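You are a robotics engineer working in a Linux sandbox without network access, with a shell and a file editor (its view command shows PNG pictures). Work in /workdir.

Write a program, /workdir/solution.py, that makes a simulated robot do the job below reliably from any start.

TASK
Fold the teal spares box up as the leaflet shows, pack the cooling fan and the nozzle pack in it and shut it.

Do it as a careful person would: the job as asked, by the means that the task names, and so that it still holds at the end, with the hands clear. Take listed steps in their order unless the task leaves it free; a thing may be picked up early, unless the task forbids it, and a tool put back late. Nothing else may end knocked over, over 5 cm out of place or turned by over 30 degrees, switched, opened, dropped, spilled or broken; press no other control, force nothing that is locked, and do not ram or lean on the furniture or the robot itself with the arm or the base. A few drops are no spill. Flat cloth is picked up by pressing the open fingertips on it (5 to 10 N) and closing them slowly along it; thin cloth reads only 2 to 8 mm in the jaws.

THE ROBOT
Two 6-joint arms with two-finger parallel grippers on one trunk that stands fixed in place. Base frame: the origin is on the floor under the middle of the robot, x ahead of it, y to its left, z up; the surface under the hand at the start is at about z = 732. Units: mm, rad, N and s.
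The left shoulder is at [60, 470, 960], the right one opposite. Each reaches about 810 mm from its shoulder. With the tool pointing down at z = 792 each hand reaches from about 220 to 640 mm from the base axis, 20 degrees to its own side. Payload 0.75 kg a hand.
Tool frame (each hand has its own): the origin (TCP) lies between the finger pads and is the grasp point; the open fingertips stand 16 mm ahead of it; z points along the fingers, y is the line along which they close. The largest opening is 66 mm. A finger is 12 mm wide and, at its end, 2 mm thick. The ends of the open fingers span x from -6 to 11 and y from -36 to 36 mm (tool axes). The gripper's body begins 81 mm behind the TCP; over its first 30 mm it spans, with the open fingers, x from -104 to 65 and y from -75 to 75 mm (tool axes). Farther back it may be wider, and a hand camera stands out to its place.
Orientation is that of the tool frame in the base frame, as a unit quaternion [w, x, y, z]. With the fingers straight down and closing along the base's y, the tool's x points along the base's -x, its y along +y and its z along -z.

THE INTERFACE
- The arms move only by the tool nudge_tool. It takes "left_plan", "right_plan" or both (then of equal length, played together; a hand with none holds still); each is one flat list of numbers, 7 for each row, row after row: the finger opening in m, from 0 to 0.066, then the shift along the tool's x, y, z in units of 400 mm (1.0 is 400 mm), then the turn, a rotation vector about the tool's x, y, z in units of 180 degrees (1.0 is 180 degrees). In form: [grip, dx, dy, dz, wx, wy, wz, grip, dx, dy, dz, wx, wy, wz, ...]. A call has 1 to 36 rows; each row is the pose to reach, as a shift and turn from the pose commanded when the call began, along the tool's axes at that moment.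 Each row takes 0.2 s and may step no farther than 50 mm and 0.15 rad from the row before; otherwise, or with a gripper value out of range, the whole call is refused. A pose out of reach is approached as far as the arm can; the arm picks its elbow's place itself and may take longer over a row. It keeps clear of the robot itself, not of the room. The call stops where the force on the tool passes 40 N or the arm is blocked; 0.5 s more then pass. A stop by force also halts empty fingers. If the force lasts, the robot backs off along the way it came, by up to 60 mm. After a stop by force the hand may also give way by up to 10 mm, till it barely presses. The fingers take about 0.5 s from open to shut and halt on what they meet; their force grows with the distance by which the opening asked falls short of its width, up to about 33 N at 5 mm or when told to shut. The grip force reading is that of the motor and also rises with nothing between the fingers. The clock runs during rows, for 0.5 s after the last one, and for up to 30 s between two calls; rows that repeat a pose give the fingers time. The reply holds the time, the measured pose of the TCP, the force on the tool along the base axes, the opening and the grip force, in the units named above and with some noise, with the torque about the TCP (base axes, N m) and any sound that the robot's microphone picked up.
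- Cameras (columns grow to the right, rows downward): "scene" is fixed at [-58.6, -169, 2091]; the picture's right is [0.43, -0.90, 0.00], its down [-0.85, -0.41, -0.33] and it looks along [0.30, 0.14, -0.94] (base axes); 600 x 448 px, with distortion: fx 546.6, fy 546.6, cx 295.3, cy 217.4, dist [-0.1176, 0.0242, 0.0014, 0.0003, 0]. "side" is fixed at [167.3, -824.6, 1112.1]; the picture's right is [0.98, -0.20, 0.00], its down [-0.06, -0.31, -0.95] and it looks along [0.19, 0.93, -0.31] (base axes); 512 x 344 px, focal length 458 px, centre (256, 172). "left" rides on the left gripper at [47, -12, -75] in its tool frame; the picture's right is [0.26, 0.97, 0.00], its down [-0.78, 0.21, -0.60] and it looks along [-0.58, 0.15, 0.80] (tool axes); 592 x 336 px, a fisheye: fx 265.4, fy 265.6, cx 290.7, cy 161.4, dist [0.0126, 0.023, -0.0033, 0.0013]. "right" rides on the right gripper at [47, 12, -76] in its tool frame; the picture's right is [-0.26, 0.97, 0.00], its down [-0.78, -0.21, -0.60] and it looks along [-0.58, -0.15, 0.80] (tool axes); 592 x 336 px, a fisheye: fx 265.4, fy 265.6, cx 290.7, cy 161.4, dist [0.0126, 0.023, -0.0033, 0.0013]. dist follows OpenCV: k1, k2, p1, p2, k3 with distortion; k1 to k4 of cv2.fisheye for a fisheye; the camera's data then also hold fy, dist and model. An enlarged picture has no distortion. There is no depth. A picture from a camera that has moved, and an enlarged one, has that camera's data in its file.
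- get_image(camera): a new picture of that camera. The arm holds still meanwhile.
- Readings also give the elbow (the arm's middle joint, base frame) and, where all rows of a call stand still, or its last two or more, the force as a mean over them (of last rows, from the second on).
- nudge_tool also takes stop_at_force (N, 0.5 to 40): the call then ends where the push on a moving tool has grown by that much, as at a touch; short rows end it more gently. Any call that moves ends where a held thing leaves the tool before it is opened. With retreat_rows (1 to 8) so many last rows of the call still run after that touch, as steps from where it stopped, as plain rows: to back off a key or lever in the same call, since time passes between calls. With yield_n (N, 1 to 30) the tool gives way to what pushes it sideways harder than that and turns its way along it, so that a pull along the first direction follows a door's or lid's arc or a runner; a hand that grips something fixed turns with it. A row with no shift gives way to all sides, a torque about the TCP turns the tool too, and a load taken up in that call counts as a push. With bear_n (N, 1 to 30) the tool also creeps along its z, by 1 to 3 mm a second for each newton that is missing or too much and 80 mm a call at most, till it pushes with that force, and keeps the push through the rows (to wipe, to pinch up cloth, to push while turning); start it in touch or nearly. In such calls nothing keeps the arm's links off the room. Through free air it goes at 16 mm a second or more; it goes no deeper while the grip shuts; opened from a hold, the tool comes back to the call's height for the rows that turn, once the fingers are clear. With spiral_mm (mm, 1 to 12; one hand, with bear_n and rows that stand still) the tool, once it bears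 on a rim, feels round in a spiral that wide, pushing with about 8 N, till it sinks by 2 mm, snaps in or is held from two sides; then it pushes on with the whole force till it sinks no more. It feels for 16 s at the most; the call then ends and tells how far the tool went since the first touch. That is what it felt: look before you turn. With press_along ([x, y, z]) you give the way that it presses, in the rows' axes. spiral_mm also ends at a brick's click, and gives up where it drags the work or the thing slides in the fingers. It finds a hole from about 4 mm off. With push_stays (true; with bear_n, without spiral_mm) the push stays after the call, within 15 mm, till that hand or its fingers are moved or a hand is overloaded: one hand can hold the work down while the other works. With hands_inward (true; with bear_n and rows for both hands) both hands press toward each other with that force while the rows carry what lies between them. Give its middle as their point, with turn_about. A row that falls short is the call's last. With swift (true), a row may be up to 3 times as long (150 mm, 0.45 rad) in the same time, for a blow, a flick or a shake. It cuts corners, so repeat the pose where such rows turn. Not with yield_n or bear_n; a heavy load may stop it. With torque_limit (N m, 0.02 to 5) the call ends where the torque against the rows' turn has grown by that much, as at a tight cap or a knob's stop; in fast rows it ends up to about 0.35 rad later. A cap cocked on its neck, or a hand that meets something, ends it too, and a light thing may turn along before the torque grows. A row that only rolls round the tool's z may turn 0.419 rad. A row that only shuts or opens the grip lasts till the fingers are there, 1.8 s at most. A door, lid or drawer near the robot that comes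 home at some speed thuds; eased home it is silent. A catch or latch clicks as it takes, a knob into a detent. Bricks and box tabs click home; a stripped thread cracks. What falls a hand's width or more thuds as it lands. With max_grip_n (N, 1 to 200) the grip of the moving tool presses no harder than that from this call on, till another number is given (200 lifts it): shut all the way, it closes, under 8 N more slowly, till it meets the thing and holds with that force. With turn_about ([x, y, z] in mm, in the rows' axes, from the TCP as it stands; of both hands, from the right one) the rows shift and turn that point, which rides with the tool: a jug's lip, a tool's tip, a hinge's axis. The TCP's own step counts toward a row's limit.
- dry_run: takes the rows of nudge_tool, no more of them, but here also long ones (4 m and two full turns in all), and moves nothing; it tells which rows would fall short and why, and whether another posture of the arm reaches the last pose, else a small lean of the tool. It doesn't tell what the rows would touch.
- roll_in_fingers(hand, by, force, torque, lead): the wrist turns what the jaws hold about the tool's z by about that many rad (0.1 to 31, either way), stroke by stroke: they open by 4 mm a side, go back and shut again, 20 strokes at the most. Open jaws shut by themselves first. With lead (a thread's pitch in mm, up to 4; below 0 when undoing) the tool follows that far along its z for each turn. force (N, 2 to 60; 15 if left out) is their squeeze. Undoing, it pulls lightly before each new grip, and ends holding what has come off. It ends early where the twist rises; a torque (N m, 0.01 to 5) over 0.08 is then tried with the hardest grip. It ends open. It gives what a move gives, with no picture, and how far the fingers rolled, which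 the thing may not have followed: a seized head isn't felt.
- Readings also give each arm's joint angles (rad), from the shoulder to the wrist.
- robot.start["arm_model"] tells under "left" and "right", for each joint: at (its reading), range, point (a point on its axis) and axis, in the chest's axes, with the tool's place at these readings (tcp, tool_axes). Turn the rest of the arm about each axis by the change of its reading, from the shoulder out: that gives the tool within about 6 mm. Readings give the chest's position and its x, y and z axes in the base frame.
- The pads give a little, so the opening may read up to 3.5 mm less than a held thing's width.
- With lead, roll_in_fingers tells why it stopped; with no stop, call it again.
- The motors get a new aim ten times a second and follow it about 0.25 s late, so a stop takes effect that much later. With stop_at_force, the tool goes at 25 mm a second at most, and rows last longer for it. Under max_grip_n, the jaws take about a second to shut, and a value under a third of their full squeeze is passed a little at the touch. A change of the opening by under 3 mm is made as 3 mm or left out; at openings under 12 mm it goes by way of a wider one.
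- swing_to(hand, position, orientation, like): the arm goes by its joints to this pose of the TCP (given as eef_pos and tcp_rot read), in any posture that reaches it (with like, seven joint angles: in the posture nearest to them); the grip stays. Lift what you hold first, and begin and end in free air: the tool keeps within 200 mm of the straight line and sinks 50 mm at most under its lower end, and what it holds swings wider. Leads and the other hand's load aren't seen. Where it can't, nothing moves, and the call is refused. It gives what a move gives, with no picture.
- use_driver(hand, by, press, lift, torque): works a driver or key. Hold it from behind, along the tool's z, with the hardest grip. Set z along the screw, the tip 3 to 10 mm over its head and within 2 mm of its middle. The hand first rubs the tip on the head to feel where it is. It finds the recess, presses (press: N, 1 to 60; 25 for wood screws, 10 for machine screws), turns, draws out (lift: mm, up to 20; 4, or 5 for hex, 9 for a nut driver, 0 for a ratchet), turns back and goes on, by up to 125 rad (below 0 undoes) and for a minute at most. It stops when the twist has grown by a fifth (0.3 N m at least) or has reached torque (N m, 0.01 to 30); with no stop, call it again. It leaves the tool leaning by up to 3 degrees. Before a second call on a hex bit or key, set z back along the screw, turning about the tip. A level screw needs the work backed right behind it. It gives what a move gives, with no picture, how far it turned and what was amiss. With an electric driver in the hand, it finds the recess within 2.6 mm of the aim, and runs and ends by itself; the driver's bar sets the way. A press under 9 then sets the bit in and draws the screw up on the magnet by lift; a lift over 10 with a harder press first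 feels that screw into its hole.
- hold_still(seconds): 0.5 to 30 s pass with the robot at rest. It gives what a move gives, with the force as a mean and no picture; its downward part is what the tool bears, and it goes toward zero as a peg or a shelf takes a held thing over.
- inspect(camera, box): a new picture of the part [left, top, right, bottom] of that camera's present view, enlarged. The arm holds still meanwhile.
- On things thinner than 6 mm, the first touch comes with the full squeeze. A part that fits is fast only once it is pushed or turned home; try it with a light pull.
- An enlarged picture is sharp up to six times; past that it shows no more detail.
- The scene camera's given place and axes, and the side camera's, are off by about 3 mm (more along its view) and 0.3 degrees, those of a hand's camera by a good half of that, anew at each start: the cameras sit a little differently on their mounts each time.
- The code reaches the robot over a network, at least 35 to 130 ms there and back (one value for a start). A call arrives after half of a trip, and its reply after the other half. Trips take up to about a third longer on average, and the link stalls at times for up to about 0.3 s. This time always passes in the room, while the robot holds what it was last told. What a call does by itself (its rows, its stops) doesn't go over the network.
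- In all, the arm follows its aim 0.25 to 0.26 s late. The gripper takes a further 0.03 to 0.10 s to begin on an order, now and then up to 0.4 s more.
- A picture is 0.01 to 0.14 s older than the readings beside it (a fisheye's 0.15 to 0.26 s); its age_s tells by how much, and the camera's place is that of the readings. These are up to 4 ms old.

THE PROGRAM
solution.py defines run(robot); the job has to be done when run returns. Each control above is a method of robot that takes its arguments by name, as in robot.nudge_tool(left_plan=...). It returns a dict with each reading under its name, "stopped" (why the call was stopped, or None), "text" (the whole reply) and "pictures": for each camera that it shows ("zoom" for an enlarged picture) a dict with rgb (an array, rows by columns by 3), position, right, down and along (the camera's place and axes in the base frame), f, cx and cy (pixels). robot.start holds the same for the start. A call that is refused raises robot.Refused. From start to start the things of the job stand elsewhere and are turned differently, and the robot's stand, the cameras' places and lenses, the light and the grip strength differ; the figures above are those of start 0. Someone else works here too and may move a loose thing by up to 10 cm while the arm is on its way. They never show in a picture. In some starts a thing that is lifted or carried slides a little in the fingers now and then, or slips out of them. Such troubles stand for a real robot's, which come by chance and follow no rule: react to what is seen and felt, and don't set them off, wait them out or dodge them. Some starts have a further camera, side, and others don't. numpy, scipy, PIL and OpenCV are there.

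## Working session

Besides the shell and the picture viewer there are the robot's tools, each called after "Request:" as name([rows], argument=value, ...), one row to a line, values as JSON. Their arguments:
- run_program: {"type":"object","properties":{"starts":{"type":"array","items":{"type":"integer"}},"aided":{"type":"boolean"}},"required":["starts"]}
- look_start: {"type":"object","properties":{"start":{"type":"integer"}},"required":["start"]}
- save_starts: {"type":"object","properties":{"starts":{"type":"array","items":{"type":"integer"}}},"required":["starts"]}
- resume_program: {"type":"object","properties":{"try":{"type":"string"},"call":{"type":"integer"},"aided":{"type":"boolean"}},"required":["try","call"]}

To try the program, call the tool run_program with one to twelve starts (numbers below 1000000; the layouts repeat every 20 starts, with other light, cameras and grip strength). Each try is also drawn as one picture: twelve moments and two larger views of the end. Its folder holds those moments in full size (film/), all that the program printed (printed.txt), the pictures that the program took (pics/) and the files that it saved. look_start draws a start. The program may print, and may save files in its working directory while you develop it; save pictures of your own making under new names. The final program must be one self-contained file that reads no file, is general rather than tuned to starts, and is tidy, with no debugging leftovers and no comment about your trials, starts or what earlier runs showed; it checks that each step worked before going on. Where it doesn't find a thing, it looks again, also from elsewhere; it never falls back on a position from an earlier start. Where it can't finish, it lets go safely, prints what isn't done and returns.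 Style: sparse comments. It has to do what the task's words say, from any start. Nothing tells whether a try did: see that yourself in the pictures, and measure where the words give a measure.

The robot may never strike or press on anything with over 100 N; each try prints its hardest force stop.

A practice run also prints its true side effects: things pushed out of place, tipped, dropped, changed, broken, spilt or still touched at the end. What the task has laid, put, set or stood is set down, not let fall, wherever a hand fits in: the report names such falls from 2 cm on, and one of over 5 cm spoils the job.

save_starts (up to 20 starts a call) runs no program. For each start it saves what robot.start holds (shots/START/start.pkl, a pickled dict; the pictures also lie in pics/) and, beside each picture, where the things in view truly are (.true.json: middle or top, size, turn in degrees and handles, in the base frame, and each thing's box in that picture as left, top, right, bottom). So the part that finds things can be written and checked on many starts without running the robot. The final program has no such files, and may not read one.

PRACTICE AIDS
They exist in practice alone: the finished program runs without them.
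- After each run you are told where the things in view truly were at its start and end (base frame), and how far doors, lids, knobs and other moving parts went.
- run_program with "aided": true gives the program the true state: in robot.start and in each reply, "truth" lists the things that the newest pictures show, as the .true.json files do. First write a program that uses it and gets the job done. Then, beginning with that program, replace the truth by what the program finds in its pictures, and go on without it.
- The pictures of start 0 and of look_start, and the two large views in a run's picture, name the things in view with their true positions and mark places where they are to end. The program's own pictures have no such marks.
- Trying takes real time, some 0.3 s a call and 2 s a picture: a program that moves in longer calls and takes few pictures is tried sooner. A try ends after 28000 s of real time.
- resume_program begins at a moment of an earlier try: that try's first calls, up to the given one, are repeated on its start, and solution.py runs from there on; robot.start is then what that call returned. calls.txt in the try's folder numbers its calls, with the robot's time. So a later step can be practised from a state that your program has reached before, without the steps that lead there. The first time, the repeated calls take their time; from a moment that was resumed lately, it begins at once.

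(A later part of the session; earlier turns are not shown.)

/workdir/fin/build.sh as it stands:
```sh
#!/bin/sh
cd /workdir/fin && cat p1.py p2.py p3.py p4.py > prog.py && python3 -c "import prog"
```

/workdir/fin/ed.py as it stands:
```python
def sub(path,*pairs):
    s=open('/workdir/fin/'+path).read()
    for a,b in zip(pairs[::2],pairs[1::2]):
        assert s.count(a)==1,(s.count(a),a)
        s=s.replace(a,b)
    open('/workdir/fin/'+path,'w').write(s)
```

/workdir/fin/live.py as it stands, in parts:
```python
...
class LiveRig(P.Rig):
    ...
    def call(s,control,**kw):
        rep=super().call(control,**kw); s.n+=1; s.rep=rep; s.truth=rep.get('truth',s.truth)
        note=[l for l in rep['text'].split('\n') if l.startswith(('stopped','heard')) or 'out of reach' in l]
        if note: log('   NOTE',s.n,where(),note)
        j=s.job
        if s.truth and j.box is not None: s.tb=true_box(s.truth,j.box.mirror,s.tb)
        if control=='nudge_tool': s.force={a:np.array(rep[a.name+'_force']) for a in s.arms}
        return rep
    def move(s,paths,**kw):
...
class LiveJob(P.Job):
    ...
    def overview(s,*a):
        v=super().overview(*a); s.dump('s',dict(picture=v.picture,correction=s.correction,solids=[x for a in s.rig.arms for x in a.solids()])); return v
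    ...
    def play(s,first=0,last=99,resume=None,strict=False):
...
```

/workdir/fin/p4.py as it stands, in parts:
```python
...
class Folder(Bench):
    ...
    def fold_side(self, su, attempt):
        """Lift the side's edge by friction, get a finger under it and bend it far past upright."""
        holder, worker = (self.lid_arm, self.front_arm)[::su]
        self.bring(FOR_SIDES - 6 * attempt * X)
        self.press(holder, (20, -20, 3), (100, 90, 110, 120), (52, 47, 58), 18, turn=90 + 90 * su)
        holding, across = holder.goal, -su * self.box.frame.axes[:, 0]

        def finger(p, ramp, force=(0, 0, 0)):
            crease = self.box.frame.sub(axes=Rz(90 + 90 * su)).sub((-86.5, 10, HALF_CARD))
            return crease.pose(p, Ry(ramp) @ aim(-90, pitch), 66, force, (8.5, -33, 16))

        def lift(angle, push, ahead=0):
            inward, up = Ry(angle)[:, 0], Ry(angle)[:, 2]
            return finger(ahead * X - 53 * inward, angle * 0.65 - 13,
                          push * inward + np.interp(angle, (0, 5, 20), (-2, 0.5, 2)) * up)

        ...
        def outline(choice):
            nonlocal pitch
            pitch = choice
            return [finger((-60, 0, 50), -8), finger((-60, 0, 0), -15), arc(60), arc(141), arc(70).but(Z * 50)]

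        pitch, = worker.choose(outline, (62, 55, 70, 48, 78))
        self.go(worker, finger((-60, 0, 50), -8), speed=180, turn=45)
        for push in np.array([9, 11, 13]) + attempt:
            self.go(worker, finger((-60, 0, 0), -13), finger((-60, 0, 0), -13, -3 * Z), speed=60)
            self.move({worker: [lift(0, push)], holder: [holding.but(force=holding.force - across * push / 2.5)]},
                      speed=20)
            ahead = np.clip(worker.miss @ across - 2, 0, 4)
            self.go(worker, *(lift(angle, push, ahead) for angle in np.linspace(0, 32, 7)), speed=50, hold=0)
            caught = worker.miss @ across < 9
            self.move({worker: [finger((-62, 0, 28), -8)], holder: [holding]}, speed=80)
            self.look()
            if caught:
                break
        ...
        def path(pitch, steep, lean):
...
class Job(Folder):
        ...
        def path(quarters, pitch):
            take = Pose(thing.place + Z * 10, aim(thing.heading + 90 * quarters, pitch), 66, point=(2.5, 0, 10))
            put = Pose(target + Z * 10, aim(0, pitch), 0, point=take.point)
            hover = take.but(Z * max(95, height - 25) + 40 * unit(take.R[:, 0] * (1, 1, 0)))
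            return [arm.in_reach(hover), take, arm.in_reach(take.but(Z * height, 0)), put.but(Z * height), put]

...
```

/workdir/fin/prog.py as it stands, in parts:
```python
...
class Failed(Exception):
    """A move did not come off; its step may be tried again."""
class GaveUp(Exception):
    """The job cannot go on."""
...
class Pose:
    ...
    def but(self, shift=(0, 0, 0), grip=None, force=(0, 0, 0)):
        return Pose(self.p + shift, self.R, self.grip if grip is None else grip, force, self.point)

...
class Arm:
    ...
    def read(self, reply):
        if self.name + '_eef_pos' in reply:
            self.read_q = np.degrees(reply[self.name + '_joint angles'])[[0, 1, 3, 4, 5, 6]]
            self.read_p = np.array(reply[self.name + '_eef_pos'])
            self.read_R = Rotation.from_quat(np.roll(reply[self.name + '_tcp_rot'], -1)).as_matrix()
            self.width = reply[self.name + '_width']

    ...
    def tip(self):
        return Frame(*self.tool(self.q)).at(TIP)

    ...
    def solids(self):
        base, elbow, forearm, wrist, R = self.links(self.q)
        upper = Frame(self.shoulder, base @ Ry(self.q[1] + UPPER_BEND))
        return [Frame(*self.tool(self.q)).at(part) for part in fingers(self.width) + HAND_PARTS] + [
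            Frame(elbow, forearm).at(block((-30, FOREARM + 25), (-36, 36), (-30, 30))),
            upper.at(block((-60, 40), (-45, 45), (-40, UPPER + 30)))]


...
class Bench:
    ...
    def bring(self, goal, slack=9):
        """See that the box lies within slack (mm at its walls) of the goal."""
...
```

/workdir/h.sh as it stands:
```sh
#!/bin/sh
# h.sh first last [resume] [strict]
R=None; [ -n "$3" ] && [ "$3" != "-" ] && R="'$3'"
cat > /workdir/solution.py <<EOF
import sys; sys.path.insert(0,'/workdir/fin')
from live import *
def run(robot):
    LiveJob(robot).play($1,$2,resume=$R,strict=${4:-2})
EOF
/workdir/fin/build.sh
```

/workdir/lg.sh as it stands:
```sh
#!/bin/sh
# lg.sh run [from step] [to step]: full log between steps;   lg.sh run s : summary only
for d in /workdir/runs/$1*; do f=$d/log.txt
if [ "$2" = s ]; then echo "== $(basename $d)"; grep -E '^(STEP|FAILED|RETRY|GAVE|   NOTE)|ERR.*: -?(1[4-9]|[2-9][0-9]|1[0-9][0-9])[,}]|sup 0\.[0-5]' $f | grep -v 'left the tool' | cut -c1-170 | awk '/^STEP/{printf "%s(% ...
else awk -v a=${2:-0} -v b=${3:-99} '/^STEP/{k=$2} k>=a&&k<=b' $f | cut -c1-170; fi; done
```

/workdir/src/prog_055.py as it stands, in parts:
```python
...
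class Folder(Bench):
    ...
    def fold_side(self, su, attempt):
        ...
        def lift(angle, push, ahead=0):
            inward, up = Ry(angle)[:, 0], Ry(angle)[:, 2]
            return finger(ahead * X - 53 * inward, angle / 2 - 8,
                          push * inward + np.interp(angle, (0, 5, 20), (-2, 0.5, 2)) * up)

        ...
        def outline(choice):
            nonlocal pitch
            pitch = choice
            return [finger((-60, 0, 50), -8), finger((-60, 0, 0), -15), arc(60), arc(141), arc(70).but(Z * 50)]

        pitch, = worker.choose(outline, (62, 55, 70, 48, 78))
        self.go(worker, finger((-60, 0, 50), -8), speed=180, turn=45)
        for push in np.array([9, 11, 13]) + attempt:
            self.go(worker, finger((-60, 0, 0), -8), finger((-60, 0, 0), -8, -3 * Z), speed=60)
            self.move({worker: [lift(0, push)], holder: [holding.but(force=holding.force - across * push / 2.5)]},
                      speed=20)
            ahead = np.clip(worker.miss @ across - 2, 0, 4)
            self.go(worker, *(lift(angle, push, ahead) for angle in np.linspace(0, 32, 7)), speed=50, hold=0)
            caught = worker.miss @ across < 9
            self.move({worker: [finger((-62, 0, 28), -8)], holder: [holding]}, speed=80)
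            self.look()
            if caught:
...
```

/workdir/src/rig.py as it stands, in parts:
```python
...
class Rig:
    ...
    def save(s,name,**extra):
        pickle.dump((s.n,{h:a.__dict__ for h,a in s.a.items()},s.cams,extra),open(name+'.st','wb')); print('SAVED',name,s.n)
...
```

Request:
resume_program(try="064_start201", call=98, aided=true)

```text
start 201: the program ran to its end; ended at 198 s after 12 calls; force stops 1, the hardest at 40 N; side effects: none; picture: runs/068_start201/film.png
truly, at the start (base frame, mm): teal spares box middle [420.0, 202.0, 733.0], turned 160.0 degrees; cooling fan middle [477.0, 435.0, 742.0], turned 96.0 degrees; teal spares box inside top [420.0, 200.0, 735.0], turned 160.0 degrees; nozzle pack middle [483.0, -178.0, 741.0], turned -175.0 degrees; teal spares box lid flap middle [325.0, -61.0, 733.0], turned to 0.0 degrees (shut 90.0, open 0.0); teal spares box lid middle [355.0, 22.0, 733.0], turned to -0.0 degrees (shut 90.0, open 0.0); teal spares box left lid wing middle [450.0, -16.0, 733.0], turned to 0.0 degrees (shut 90.0, open 0.0); teal spares box right lid wing middle [258.0, 54.0, 733.0], turned to 0.0 degrees (shut 90.0, open 0.0); teal spares box back wall middle [387.0, 109.0, 733.0], turned to -0.0 degrees (shut 90.0, open 0.0); teal spares box right front ear middle [347.0, 332.0, 733.0], turned to -0.0 degrees (shut 90.0, open 0.0); teal spares box left back ear middle [493.0, 71.0, 733.0], turned to 0.0 degrees (shut 90.0, open 0.0); teal spares box right side middle [314.0, 240.0, 733.0], turned to -0.0 degrees (shut 90.0, open 0.0); teal spares box right back ear middle [281.0, 148.0, 733.0], turned to 0.0 degrees (shut 90.0, open 0.0); teal spares box front wall middle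 [454.0, 294.0, 733.0], turned to -0.0 degrees (shut 90.0, open 0.0); teal spares box wall top middle [464.0, 322.0, 733.0], turned to -0.0 degrees (shut 90.0, open 0.0); teal spares box inner wall middle [474.0, 350.0, 733.0], turned to -0.0 degrees (shut 90.0, open 0.0)
truly, at the end (base frame, mm): teal spares box middle [396.0, 15.0, 733.0], turned 161.0 degrees; cooling fan middle [477.0, 435.0, 742.0], turned 96.0 degrees; teal spares box inside top [395.0, 13.0, 735.0], turned 161.0 degrees; nozzle pack middle [599.0, -231.0, 741.0], turned -179.0 degrees; teal spares box right lid wing middle [235.0, -135.0, 734.0], turned to 0.3 degrees (shut 90.0, open 0.0); teal spares box lid flap middle [303.0, -249.0, 734.0], turned to 0.4 degrees (shut 90.0, open 0.0); teal spares box right back ear middle [257.0, -40.0, 734.0], turned to 0.1 degrees (shut 90.0, open 0.0); teal spares box right front ear middle [321.0, 144.0, 734.0], turned to 0.2 degrees (shut 90.0, open 0.0); teal spares box lid middle [332.0, -166.0, 734.0], turned to -0.0 degrees (shut 90.0, open 0.0); teal spares box right side middle [289.0, 52.0, 734.0], turned to 0.2 degrees (shut 90.0, open 0.0); teal spares box back wall middle [363.0, -78.0, 734.0], turned to 0.0 degrees (shut 90.0, open 0.0); teal spares box left lid wing middle [427.0, -203.0, 734.0], turned to 0.4 degrees (shut 90.0, open 0.0); teal spares box front wall middle [428.0, 107.0, 734.0], turned to 0.1 degrees (shut 90.0, open 0.0); teal spares box wall top middle [438.0, 135.0, 734.0], turned to 0.2 degrees (shut 90.0, open 0.0); teal spares box left back ear middle [449.0, -108.0, 760.0], turned to -0.8 degrees (shut 90.0, open 0.0); teal spares box inner wall middle [448.0, 163.0, 734.0], turned to 0.0 degrees (shut 90.0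, open 0.0)
truly, parts that move: teal spares box lid flap turns from 90 (shut) to 0 (open) degrees: 0 at the start, 0 to 0.4 on the way, 0.4 at the end; teal spares box lid turns from 90 (shut) to 0 (open) degrees: -0 at the start, -0.1 to -0 on the way, -0 at the end; teal spares box left lid wing turns from 90 (shut) to 0 (open) degrees: 0 at the start, 0 to 0.4 on the way, 0.4 at the end; teal spares box right lid wing turns from 90 (shut) to 0 (open) degrees: 0 at the start, 0 to 0.4 on the way, 0.3 at the end; teal spares box back wall turns from 90 (shut) to 0 (open) degrees: -0 at the start, -0 to 0.1 on the way, 0 at the end; teal spares box right front ear turns from 90 (shut) to 0 (open) degrees: -0 at the start, -0 to 0.2 on the way, 0.2 at the end; teal spares box left back ear turns from 90 (shut) to 0 (open) degrees: 0 at the start, -0.8 to 0 on the way, -0.8 at the end; teal spares box right side turns from 90 (shut) to 0 (open) degrees: -0 at the start, -0 to 0.2 on the way, 0.2 at the end
Could not fold up the near side: stopped in row 3 (left hand): the force on the tool passed its limit at 40 N (the readings are from after the stop); the commanded pose is now the measured one, the near side is at -1 degrees.
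GAVE UP at 3 strict
```

```bash
cd /workdir && ./lg.sh 068 3 3
```

```text
STEP 3 fold up the near side call 98 real 0
   99 press:918 [398.2  17.3 160.4]   B* e[1,0,-2] f[1,4,2] w60
LOOK 100 press:919/confirm:909 [404.8  19.2 160.6] sup 0.83 moved 0.0 cpu 0.2 {} ERR [6.6 1.9 0.2] {}
   101 press:920 [398.   17.1 160.4]   B* e[1,2,0] f[-3,-9,16] w60
LOOK 102 fold_side:1007/press:921 [404.6  18.9 160.6] sup 0.82 moved 0.4 cpu 0.2 {} ERR [6.6 1.8 0.2] {}
   103 fold_side:1031 [397.9  16.7 160.4]   F* e[-1,-1,-1] f[2,-1,2] w66 B e[1,3,1] f[-3,-10,15] w60
   104 fold_side:1033 [397.8  16.5 160.5]   F* e[1,-3,-2] f[1,-3,10] w66 B e[1,3,1] f[-2,-8,17] w60
   NOTE 105 carry_out:1505/fold_side:1034 ['stopped in row 3 (left hand): the force on the tool passed its limit at 40 N (the readings are from after the stop); the comma
   105 fold_side:1034 [396.3  16.3 160.6]   F* e[0,0,0] f[3,-3,4] w66 B* e[0,0,0] f[0,2,3] w60
FAILED stopped in row 3 (left hand): the force on the tool passed its limit at 40 N (the readings are from after the stop); the commanded pose is now the measured one
   106 clear:769 [396.4  16.4 160.6]   F* e[1,-2,-2] f[-1,1,-4] w66 B e[0,0,0] f[0,0,2] w60
   108 clear:769 [395.6  14.5 160.6]   B* e[-2,5,-4] f[-1,0,-2] w60
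LOOK 110 carry_out:1508/take_stock:832 [402.2  16.3 160.8] sup 0.85 moved 4.1 cpu 1.5 {'ns': -1} ERR [6.6 1.8 0.1] {}
RETRY 3 1
GAVE UP strict
```

```bash
cd /workdir/fin && python3 - <<'E'
from ed import sub
sub('p4.py',"return finger(ahead * X - 53 * inward, angle * 0.65 - 13,","return finger(ahead * X - 53 * inward, angle / 2 - 8,",
"finger((-60, 0, 0), -13), finger((-60, 0, 0), -13, -3 * Z), speed=60)","finger((-60, 0, 0), -8), finger((-60, 0, 0), -8, -3 * Z), speed=60)")
E
./build.sh; cd ..; cat > solution.py <<'E'
import sys; sys.path.insert(0,'/workdir/fin')
from live import *
import cv2
class T(LiveJob):
    def probe(s,arm,tag):
        ims=[]
        for c in ('right','scene','side'):
            try: ims.append(cv2.resize(s.rig.call('get_image',camera=c)['pictures'][c]['rgb'],(592,400)))
            except P.Failed as e: print(e)
        ims.append(cv2.resize(s.overview(arm.tip[None],150).picture['rgb'],(592,400))); ims+=[ims[0]*0]
        Image.fromarray(np.vstack([np.hstack(ims[:2]),np.hstack(ims[2:4])])).save(f'p_{tag}.png')
        for x in arm.solids(): print(x.min(0).round(),x.max(0).round())
def run(robot):
    j=T(robot); move=j.move
    def m(paths,**k):
        move(paths,**k)
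        if k.get('speed')==20: print(j.rig.rep['text']); j.probe(j.front_arm,'2'); raise P.GaveUp('end')
    j.move=m; j.play(3,3,resume='064_start201',strict=1)
E
```

```text
(no output)
```

Request:
resume_program(try="064_start201", call=98, aided=true)

```text
start 201: the program ran to its end; ended at 198 s after 12 calls; force stops 1, the hardest at 40 N; side effects: none; picture: runs/069_start201/film.png
truly, at the start (base frame, mm): teal spares box middle [420.0, 202.0, 733.0], turned 160.0 degrees; cooling fan middle [477.0, 435.0, 742.0], turned 96.0 degrees; teal spares box inside top [420.0, 200.0, 735.0], turned 160.0 degrees; nozzle pack middle [483.0, -178.0, 741.0], turned -175.0 degrees; teal spares box lid flap middle [325.0, -61.0, 733.0], turned to 0.0 degrees (shut 90.0, open 0.0); teal spares box lid middle [355.0, 22.0, 733.0], turned to -0.0 degrees (shut 90.0, open 0.0); teal spares box left lid wing middle [450.0, -16.0, 733.0], turned to 0.0 degrees (shut 90.0, open 0.0); teal spares box right lid wing middle [258.0, 54.0, 733.0], turned to 0.0 degrees (shut 90.0, open 0.0); teal spares box back wall middle [387.0, 109.0, 733.0], turned to -0.0 degrees (shut 90.0, open 0.0); teal spares box right front ear middle [347.0, 332.0, 733.0], turned to -0.0 degrees (shut 90.0, open 0.0); teal spares box left back ear middle [493.0, 71.0, 733.0], turned to 0.0 degrees (shut 90.0, open 0.0); teal spares box right side middle [314.0, 240.0, 733.0], turned to -0.0 degrees (shut 90.0, open 0.0); teal spares box right back ear middle [281.0, 148.0, 733.0], turned to 0.0 degrees (shut 90.0, open 0.0); teal spares box front wall middle [454.0, 294.0, 733.0], turned to -0.0 degrees (shut 90.0, open 0.0); teal spares box wall top middle [464.0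, 322.0, 733.0], turned to -0.0 degrees (shut 90.0, open 0.0); teal spares box inner wall middle [474.0, 350.0, 733.0], turned to -0.0 degrees (shut 90.0, open 0.0)
truly, at the end (base frame, mm): teal spares box middle [397.0, 16.0, 734.0], turned 160.0 degrees; cooling fan middle [477.0, 435.0, 742.0], turned 96.0 degrees; teal spares box inside top [396.0, 14.0, 735.0], turned 160.0 degrees; nozzle pack middle [599.0, -231.0, 741.0], turned -179.0 degrees; teal spares box right lid wing middle [235.0, -133.0, 734.0], turned to 0.3 degrees (shut 90.0, open 0.0); teal spares box lid flap middle [303.0, -248.0, 734.0], turned to 0.4 degrees (shut 90.0, open 0.0); teal spares box right back ear middle [257.0, -38.0, 734.0], turned to 0.1 degrees (shut 90.0, open 0.0); teal spares box right front ear middle [323.0, 145.0, 734.0], turned to 0.2 degrees (shut 90.0, open 0.0); teal spares box lid middle [332.0, -165.0, 734.0], turned to 0.0 degrees (shut 90.0, open 0.0); teal spares box right side middle [290.0, 54.0, 734.0], turned to 0.2 degrees (shut 90.0, open 0.0); teal spares box back wall middle [364.0, -77.0, 734.0], turned to -0.0 degrees (shut 90.0, open 0.0); teal spares box left lid wing middle [427.0, -202.0, 734.0], turned to 0.4 degrees (shut 90.0, open 0.0); teal spares box front wall middle [430.0, 108.0, 734.0], turned to 0.0 degrees (shut 90.0, open 0.0); teal spares box wall top middle [440.0, 136.0, 734.0], turned to 0.2 degrees (shut 90.0, open 0.0); teal spares box left back ear middle [450.0, -107.0, 760.0], turned to -0.8 degrees (shut 90.0, open 0.0); stepper driver middle [440.0, -355.0, 752.0], turned -90.0 degrees
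truly, parts that move: teal spares box lid flap turns from 90 (shut) to 0 (open) degrees: 0 at the start, 0 to 0.4 on the way, 0.4 at the end; teal spares box lid turns from 90 (shut) to 0 (open) degrees: -0 at the start, -0 to -0 on the way, 0 at the end; teal spares box left lid wing turns from 90 (shut) to 0 (open) degrees: 0 at the start, 0 to 0.4 on the way, 0.4 at the end; teal spares box right lid wing turns from 90 (shut) to 0 (open) degrees: 0 at the start, 0 to 0.4 on the way, 0.3 at the end; teal spares box back wall turns from 90 (shut) to 0 (open) degrees: -0 at the start, -0 to 0.1 on the way, -0 at the end; teal spares box right front ear turns from 90 (shut) to 0 (open) degrees: -0 at the start, -0 to 0.2 on the way, 0.2 at the end; teal spares box left back ear turns from 90 (shut) to 0 (open) degrees: 0 at the start, -0.8 to 0 on the way, -0.8 at the end; teal spares box right side turns from 90 (shut) to 0 (open) degrees: -0 at the start, -0 to 0.2 on the way, 0.2 at the end
Could not fold up the near side: stopped in row 3 (left hand): the force on the tool passed its limit at 40 N (the readings are from after the stop); the commanded pose is now the measured one, the near side is at -1 degrees.
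GAVE UP at 3 strict
```

View /workdir/runs/069_start201/p_2.png

```text
The path /workdir/runs/069_start201/p_2.png does not exist. Please provide a valid path.
```

```bash
cd /workdir && grep -n "angle / 2 - 8\|0), -13" fin/prog.py; python3 - <<'E'
s=open('solution.py').read()
s=s.replace("""        move(paths,**k)
        if k""","""        if k.get('speed')==20: paths={j.front_arm:[paths[j.front_arm][0].but(force=paths[j.front_arm][0].force*0.3)]}
        move(paths,**k)
        if k""")
open('solution.py','w').write(s)
E
```

```text
1016:            return finger(ahead * X - 53 * inward, angle / 2 - 8,
```

Request:
resume_program(try="064_start201", call=98, aided=true)

```text
start 201: the program ran to its end; ended at 190 s after 11 calls; force stops 0; side effects: spares box is still touched; picture: runs/070_start201/film.png
truly, at the start (base frame, mm): teal spares box middle [420.0, 202.0, 733.0], turned 160.0 degrees; cooling fan middle [477.0, 435.0, 742.0], turned 96.0 degrees; teal spares box inside top [420.0, 200.0, 735.0], turned 160.0 degrees; nozzle pack middle [483.0, -178.0, 741.0], turned -175.0 degrees; teal spares box lid flap middle [325.0, -61.0, 733.0], turned to 0.0 degrees (shut 90.0, open 0.0); teal spares box lid middle [355.0, 22.0, 733.0], turned to -0.0 degrees (shut 90.0, open 0.0); teal spares box left lid wing middle [450.0, -16.0, 733.0], turned to 0.0 degrees (shut 90.0, open 0.0); teal spares box right lid wing middle [258.0, 54.0, 733.0], turned to 0.0 degrees (shut 90.0, open 0.0); teal spares box back wall middle [387.0, 109.0, 733.0], turned to -0.0 degrees (shut 90.0, open 0.0); teal spares box right front ear middle [347.0, 332.0, 733.0], turned to -0.0 degrees (shut 90.0, open 0.0); teal spares box left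 back ear middle [493.0, 71.0, 733.0], turned to 0.0 degrees (shut 90.0, open 0.0); teal spares box right side middle [314.0, 240.0, 733.0], turned to -0.0 degrees (shut 90.0, open 0.0); teal spares box right back ear middle [281.0, 148.0, 733.0], turned to 0.0 degrees (shut 90.0, open 0.0); teal spares box front wall middle [454.0, 294.0, 733.0], turned to -0.0 degrees (shut 90.0, open 0.0); teal spares box wall top middle [464.0, 322.0, 733.0], turned to -0.0 degrees (shut 90.0, open 0.0); teal spares box inner wall middle [474.0, 350.0, 733.0], turned to -0.0 degrees (shut 90.0, open 0.0)
truly, at the end (base frame, mm): teal spares box middle [398.0, 16.0, 733.0], turned 160.0 degrees; cooling fan middle [477.0, 435.0, 742.0], turned 96.0 degrees; teal spares box inside top [397.0, 15.0, 735.0], turned 160.0 degrees; nozzle pack middle [599.0, -231.0, 741.0], turned -179.0 degrees; teal spares box right side middle [291.0, 54.0, 734.0], turned to 0.2 degrees (shut 90.0, open 0.0); teal spares box left side middle [483.0, -14.0, 760.0], turned to 81.2 degrees (shut 90.0, open 0.0); teal spares box back wall middle [365.0, -76.0, 733.0], turned to 0.1 degrees (shut 90.0, open 0.0); teal spares box right front ear middle [324.0, 146.0, 734.0], turned to 0.2 degrees (shut 90.0, open 0.0); teal spares box left back ear middle [451.0, -106.0, 760.0], turned to -0.8 degrees (shut 90.0, open 0.0); teal spares box right back ear middle [258.0, -38.0, 734.0], turned to 0.1 degrees (shut 90.0, open 0.0); teal spares box front wall middle [431.0, 109.0, 734.0], turned to 0.0 degrees (shut 90.0, open 0.0); teal spares box left front ear middle [516.0, 78.0, 760.0], turned to -0.8 degrees (shut 90.0, open 0.0); teal spares box wall top middle [441.0, 137.0, 734.0], turned to 0.2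 degrees (shut 90.0, open 0.0); teal spares box lid middle [334.0, -164.0, 733.0], turned to -0.0 degrees (shut 90.0, open 0.0); teal spares box inner wall middle [450.0, 165.0, 734.0], turned to 0.0 degrees (shut 90.0, open 0.0); teal spares box left lid wing middle [429.0, -201.0, 734.0], turned to 0.4 degrees (shut 90.0, open 0.0)
truly, parts that move: teal spares box lid flap turns from 90 (shut) to 0 (open) degrees: 0 at the start, 0 to 0.4 on the way, 0.4 at the end; teal spares box lid turns from 90 (shut) to 0 (open) degrees: -0 at the start, -0 to -0 on the way, -0 at the end; teal spares box left lid wing turns from 90 (shut) to 0 (open) degrees: 0 at the start, 0 to 0.4 on the way, 0.4 at the end; teal spares box right lid wing turns from 90 (shut) to 0 (open) degrees: 0 at the start, 0 to 0.4 on the way, 0.4 at the end; teal spares box back wall turns from 90 (shut) to 0 (open) degrees: -0 at the start, -0 to 0.1 on the way, 0.1 at the end; teal spares box right front ear turns from 90 (shut) to 0 (open) degrees: -0 at the start, -0 to 0.2 on the way, 0.2 at the end; teal spares box left back ear turns from 90 (shut) to 0 (open) degrees: 0 at the start, -0.8 to 0 on the way, -0.8 at the end; teal spares box right side turns from 90 (shut) to 0 (open) degrees: -0 at the start, -0 to 0.2 on the way, 0.2 at the end
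clock: 189.4
left_eef_pos: [307.8, 68.2, 759.2]
left_tcp_rot: [0.225, 0.752, 0.573, -0.237]
left_force: [-12.0, 12.0, 10.5]
left_moment: [0.33, 0.38, -0.16]
left_width: 66.0
left_gripper_force: 0.4
left_joint angles: [0.81, 0.627, 0.0, 1.941, 1.344, 0.529, -2.224]
left_elbow: [215.0, 308.0, 1168.0]
right_eef_pos: [414.2, -17.0, 755.6]
right_tcp_rot: [0.238, -0.602, 0.73, 0.219]
right_force: [3.8, 4.6, 14.7]
right_moment: [0.18, 0.32, -0.12]
right_width: 60.0
right_gripper_force: 0.0
right_joint angles: [0.777, 0.812, 0.0, 1.532, 1.026, 0.454, -1.471]
right_elbow: [243.8, -289.0, 1123.2]
left joints allow a turn about the tool's z of: [0.698, -5.236]
chest position: [-0.6, 0.2, 960.0]
chest axes: [[1.0, 0.0, 0.0004], [0.0, 1.0, -0.0003], [-0.0004, 0.0003, 1.0]]
[326.  45. 740.] [372. 123. 840.]
[241.  69. 731.] [286. 155. 828.]
[229.  71. 795.] [388. 173. 862.]
[291. 118. 774.] [356. 186. 831.]
[249.  36. 844.] [327. 139. 931.]
[269.  94. 816.] [363. 232. 959.]
[156. 130. 879.] [ 372.  359. 1210.]
[-20. 237. 903.] [ 277.  552. 1233.]
GAVE UP at 3 end
```

View /workdir/runs/070_start201/p_2.png

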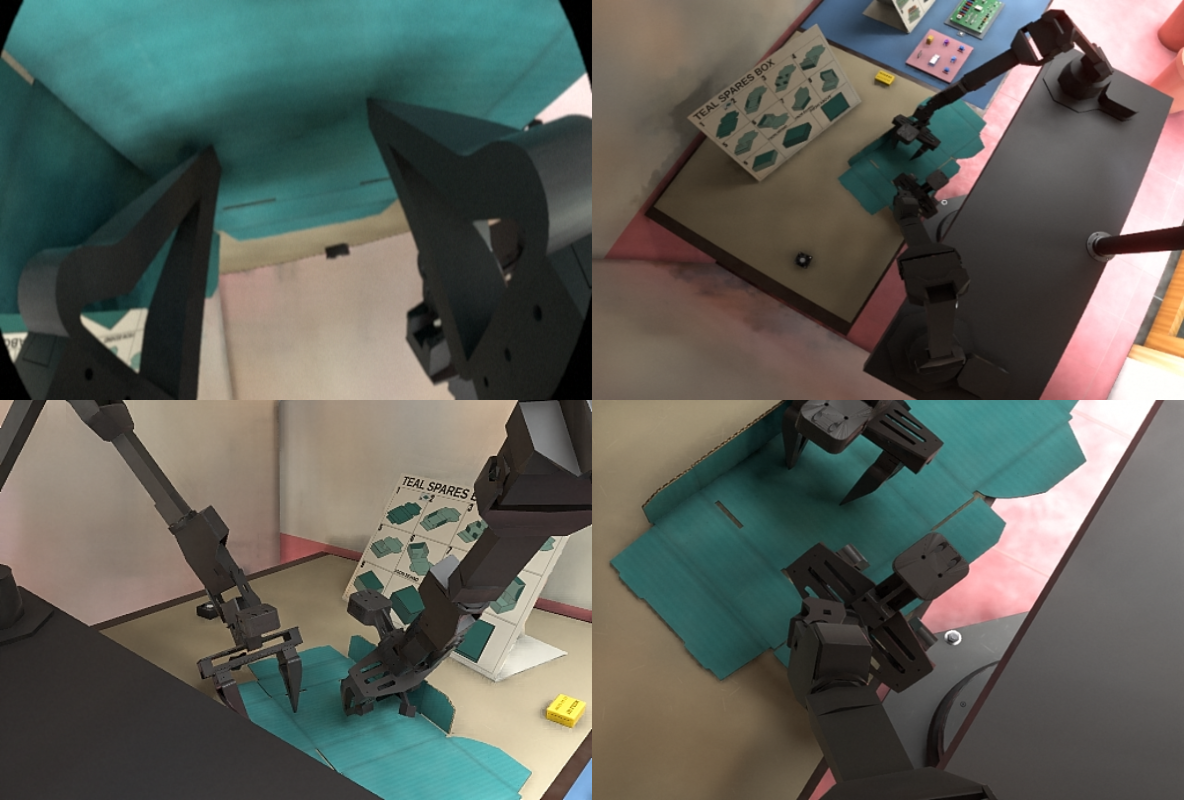

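```bash
cd /workdir/fin && python3 - <<'E'
from ed import sub
sub('p4.py',"self.bring(FOR_SIDES - 6 * attempt * X)","self.bring(FOR_SIDES + X * (0, 20 * su, -24, 10 * su, -12)[attempt])",
"""            self.move({worker: [lift(0, push)], holder""","""            self.go(worker, lift(0, 3), speed=20)
            if worker.miss @ across < -4.5:
                self.go(worker, finger((-63, 0, 0), -8), finger((-63, 0, 28), -8))
                raise Failed('the finger was stopped short of the card')
            self.move({worker: [lift(0, push)], holder""")
E
cd ..; ./h.sh 3 3 064_start201 5
```

```text
(no output)
```

Request:
resume_program(try="064_start201", call=98, aided=true)

```text
start 201: the program ran to its end; ended at 263 s after 44 calls; force stops 0; side effects: none; picture: runs/071_start201/film.png
truly, at the start (base frame, mm): teal spares box middle [420.0, 202.0, 733.0], turned 160.0 degrees; cooling fan middle [477.0, 435.0, 742.0], turned 96.0 degrees; teal spares box inside top [420.0, 200.0, 735.0], turned 160.0 degrees; nozzle pack middle [483.0, -178.0, 741.0], turned -175.0 degrees; teal spares box lid flap middle [325.0, -61.0, 733.0], turned to 0.0 degrees (shut 90.0, open 0.0); teal spares box lid middle [355.0, 22.0, 733.0], turned to -0.0 degrees (shut 90.0, open 0.0); teal spares box left lid wing middle [450.0, -16.0, 733.0], turned to 0.0 degrees (shut 90.0, open 0.0); teal spares box right lid wing middle [258.0, 54.0, 733.0], turned to 0.0 degrees (shut 90.0, open 0.0); teal spares box back wall middle [387.0, 109.0, 733.0], turned to -0.0 degrees (shut 90.0, open 0.0); teal spares box right front ear middle [347.0, 332.0, 733.0], turned to -0.0 degrees (shut 90.0, open 0.0); teal spares box left back ear middle [493.0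, 71.0, 733.0], turned to 0.0 degrees (shut 90.0, open 0.0); teal spares box right side middle [314.0, 240.0, 733.0], turned to -0.0 degrees (shut 90.0, open 0.0); teal spares box right back ear middle [281.0, 148.0, 733.0], turned to 0.0 degrees (shut 90.0, open 0.0); teal spares box front wall middle [454.0, 294.0, 733.0], turned to -0.0 degrees (shut 90.0, open 0.0); teal spares box wall top middle [464.0, 322.0, 733.0], turned to -0.0 degrees (shut 90.0, open 0.0); teal spares box inner wall middle [474.0, 350.0, 733.0], turned to -0.0 degrees (shut 90.0, open 0.0)
truly, at the end (base frame, mm): teal spares box middle [427.0, 17.0, 733.0], turned 158.0 degrees; cooling fan middle [477.0, 435.0, 742.0], turned 96.0 degrees; teal spares box inside top [426.0, 16.0, 735.0], turned 158.0 degrees; nozzle pack middle [599.0, -231.0, 741.0], turned -179.0 degrees; teal spares box right lid wing middle [260.0, -126.0, 734.0], turned to 0.3 degrees (shut 90.0, open 0.0); teal spares box lid flap middle [324.0, -243.0, 734.0], turned to 0.4 degrees (shut 90.0, open 0.0); teal spares box right back ear middle [307.0, -40.0, 760.0], turned to -0.5 degrees (shut 90.0, open 0.0); teal spares box lid middle [356.0, -161.0, 734.0], turned to -0.0 degrees (shut 90.0, open 0.0); teal spares box right front ear middle [379.0, 141.0, 760.0], turned to -0.5 degrees (shut 90.0, open 0.0); teal spares box right side middle [343.0, 50.0, 760.0], turned to 82.3 degrees (shut 90.0, open 0.0); teal spares box back wall middle [391.0, -74.0, 734.0], turned to 0.0 degrees (shut 90.0, open 0.0); teal spares box left lid wing middle [450.0, -201.0, 734.0], turned to 0.4 degrees (shut 90.0, open 0.0); stepper driver middle [440.0, -355.0, 752.0], turned -90.0 degrees
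truly, parts that move: teal spares box lid flap turns from 90 (shut) to 0 (open) degrees: 0 at the start, 0 to 0.4 on the way, 0.4 at the end; teal spares box lid turns from 90 (shut) to 0 (open) degrees: -0 at the start, -0.3 to -0 on the way, -0 at the end; teal spares box left lid wing turns from 90 (shut) to 0 (open) degrees: 0 at the start, 0 to 0.4 on the way, 0.4 at the end; teal spares box right lid wing turns from 90 (shut) to 0 (open) degrees: 0 at the start, 0 to 0.4 on the way, 0.3 at the end; teal spares box back wall turns from 90 (shut) to 0 (open) degrees: -0 at the start, -0 to 0.3 on the way, 0 at the end; teal spares box right front ear turns from 90 (shut) to 0 (open) degrees: -0 at the start, -10.4 to 0.2 on the way, -0.5 at the end; teal spares box left back ear turns from 90 (shut) to 0 (open) degrees: 0 at the start, -0.8 to 0 on the way, -0.8 at the end; teal spares box right side turns from 90 (shut) to 0 (open) degrees: -0 at the start, -0 to 139.7 on the way, 82.3 at the end
Could not fold up the near side: the finger was stopped short of the card, the near side is at -1 degrees.
done up to 3 real 119
```

```bash
cd /workdir && ./lg.sh 071 3 3
```

```text
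STEP 3 fold up the near side call 98 real 0
   99 press:918 [398.2  17.3 160.4]   B* e[1,0,-2] f[1,4,2] w60
LOOK 100 press:919/confirm:909 [404.8  19.2 160.6] sup 0.83 moved 0.0 cpu 0.2 {} ERR [6.6 1.9 0.2] {}
   101 press:920 [398.2  17.4 160.5]   B* e[2,3,0] f[-2,-8,17] w60
LOOK 102 fold_side:1007/press:921 [405.   19.4 160.6] sup 0.83 moved 0.3 cpu 0.2 {} ERR [6.7 1.9 0.1] {}
   103 fold_side:1031 [398.2  17.3 160.5]   F* e[-1,-1,-1] f[2,-1,2] w66 B e[2,3,0] f[-1,-8,16] w60
   104 fold_side:1033 [398.2  17.3 160.4]   F* e[1,-3,-2] f[5,-4,7] w66 B e[2,3,0] f[-1,-6,16] w60
   105 fold_side:1034 [398.   17.2 160.4]   F* e[7,-2,-3] f[19,-10,14] w66 B e[2,3,0] f[-1,-7,16] w60
   106 fold_side:1036 [398.   17.1 160.4]   F* e[2,-1,-1] f[-1,1,-3] w66 B e[2,3,0] f[0,-5,16] w60
FAILED the finger was stopped short of the card
   107 clear:769 [398.   17.  160.4]   F* e[0,-2,-1] f[1,0,-4] w66 B e[2,4,0] f[0,-6,17] w60
   109 clear:769 [398.2  17.1 160.5]   B* e[0,3,2] f[1,1,-3] w60
LOOK 111 carry_out:1512/take_stock:832 [404.9  18.9 160.6] sup 0.85 moved 0.5 cpu 1.5 {'ns': -1} ERR [6.8 1.8 0.1] {}
RETRY 3 1
   112 drag:937 [398.2  17.1 160.5]   F* e[1,-1,-3] f[4,-1,1] w20 B* e[1,-1,-3] f[2,4,0] w20
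LOOK 113 bring:978/drag:938 [405.1  19.4 160.6] sup 0.89 moved 0.6 cpu 0.2 {} ERR [6.9 2.3 0.1] {}
   114 drag:940 [398.2  16.8 160.5]   F* e[2,-1,0] f[-1,0,12] w20 B* e[0,2,-1] f[-1,-1,9] w20
   115 drag:942 [421.1  20.4 159.6]   F* e[0,-3,0] f[6,1,8] w20 B* e[-1,0,0] f[4,5,6] w20
   116 drag:944 [421.1  20.3 159.7]   F* e[0,0,1] f[1,0,-3] w20 B* e[0,0,1] f[1,0,-1] w20
   117 clear:769 [421.   20.3 159.7]   F* e[1,-2,-1] f[-1,0,-2] w20 B e[0,-1,2] f[-1,-1,-3] w20
   119 clear:769 [421.   20.3 159.7]   B* e[1,-1,-2] f[0,0,-2] w20
LOOK 121 fold_side:1006/bring:980 [427.6  22.1 159.7] sup 0.83 moved 25.6 cpu 0.2 {} ERR [6.5 1.9 0.1] {}
   122 press:918 [421.   20.3 159.7]   B* e[1,2,-2] f[2,5,1] w60
LOOK 123 press:919/confirm:909 [427.5  22.1 159.7] sup 0.80 moved 0.1 cpu 0.2 {} ERR [6.5 1.7 0.1] {}
   124 press:920 [421.1  20.1 159.6]   B* e[1,3,0] f[-2,-10,16] w60
LOOK 125 fold_side:1007/press:921 [427.4  21.9 159.7] sup 0.80 moved 0.2 cpu 0.2 {} ERR [6.4 1.8 0.1] {}
   126 fold_side:1031 [420.9  20.  159.6]   F* e[0,0,-1] f[4,-2,1] w66 B e[1,3,0] f[-3,-7,17] w60
   127 fold_side:1033 [420.9  20.  159.6]   F* e[0,-3,0] f[2,-3,10] w66 B e[1,3,0] f[-3,-8,16] w60
   128 fold_side:1034 [420.9  19.8 159.6]   F* e[0,-1,0] f[10,-3,8] w66 B e[0,3,1] f[-2,-8,18] w60
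   129 fold_side:1038 [424.5  16.7 159. ]   F* e[-6,-1,0] f[14,-2,-1] w66 B* e[-1,5,0] f[-10,-3,16] w60
   130 fold_side:1041 [425.4  16.  158.9]  ns=23 F* e[1,-1,-8] f[22,-5,4] w66 B e[-3,6,0] f[-11,-4,17] w60
   131 fold_side:1043 [425.7  15.7 158.8]  ns=6 F* e[1,1,-2] f[-4,2,-2] w66 B* e[-3,6,0] f[0,5,20] w60
LOOK 132 carry_out:1509/fold_side:1044 [432.   17.3 158.9] sup 0.82 moved 9.5 cpu 0.2 {} ERR [6.3 1.6 0.1] {}
   133 fold_side:1047 [425.7  15.8 158.8]   F* e[0,1,0] f[2,-3,4] w66 B e[-3,6,0] f[0,6,20] w60
   134 fold_side:1049 [425.7  15.8 158.8]   F* e[0,0,0] f[15,-5,10] w66 B e[-4,5,0] f[-1,3,18] w60
   135 fold_side:1050 [427.3  15.6 158.4]  ns=138 nfe=-5 nbe=-5 F* e[1,1,1] f[10,-3,6] w66 B e[-4,5,0] f[-1,2,16] w60
   137 fold_side:1052 [427.4  15.7 158.4]  ns=82 nfe=0 nbe=0 F* e[1,-1,-1] f[-5,2,-2] w66 B e[-4,5,0] f[-2,4,18] w60
   138 clear:769 [427.4  15.7 158.4]   F* e[0,-2,0] f[-1,0,-2] w66 B e[-4,5,0] f[-1,3,18] w60
   140 clear:769 [426.8  17.2 158.4]   B* e[0,1,-1] f[-1,1,-2] w60
LOOK 142 carry_out:1512/take_stock:832 [433.3  19.1 158.4] sup 0.85 moved 3.3 cpu 1.8 {'ns': 83} ERR [6.5 1.9 0.1] {}
```

```bash
cd /workdir; cat h.sh; cat lg.sh; ls fin; wc -l fin/p*.py
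```

```text
#!/bin/sh
# h.sh first last [resume] [strict]
R=None; [ -n "$3" ] && [ "$3" != "-" ] && R="'$3'"
cat > /workdir/solution.py <<EOF
import sys; sys.path.insert(0,'/workdir/fin')
from live import *
def run(robot):
    LiveJob(robot).play($1,$2,resume=$R,strict=${4:-2})
EOF
/workdir/fin/build.sh
#!/bin/sh
# lg.sh run [from step] [to step]: full log between steps;   lg.sh run s : summary only
for d in /workdir/runs/$1*; do f=$d/log.txt
if [ "$2" = s ]; then echo "== $(basename $d)"; grep -E '^(STEP|FAILED|RETRY|GAVE|   NOTE)|ERR.*: -?(1[4-9]|[2-9][0-9]|1[0-9][0-9])[,}]|sup 0\.[0-5]' $f | grep -v 'left the tool' | cut -c1-170 | awk '/^STEP/{printf "%s(%s) ", $2, $(NF-2); s=1; next} {if(s) print ""; s=0; print} END{print ""}'
else awk -v a=${2:-0} -v b=${3:-99} '/^STEP/{k=$2} k>=a&&k<=b' $f | cut -c1-170; fi; done
__pycache__
build.sh
chk.py
dryrun.py
ed.py
live.py
p1.py
p2.py
p3.py
p4.py
prog.py
reachmap.py
t1.py
t10.py
t11.py
t12.py
t13.py
t14.py
t15.py
t16.py
t17.py
t2.py
t3.py
t4.py
t6.py
t7.py
t8.py
t9.py
trouble.py
   385 fin/p1.py
   314 fin/p2.py
   285 fin/p3.py
   564 fin/p4.py
  1548 fin/prog.py
  3096 total
```

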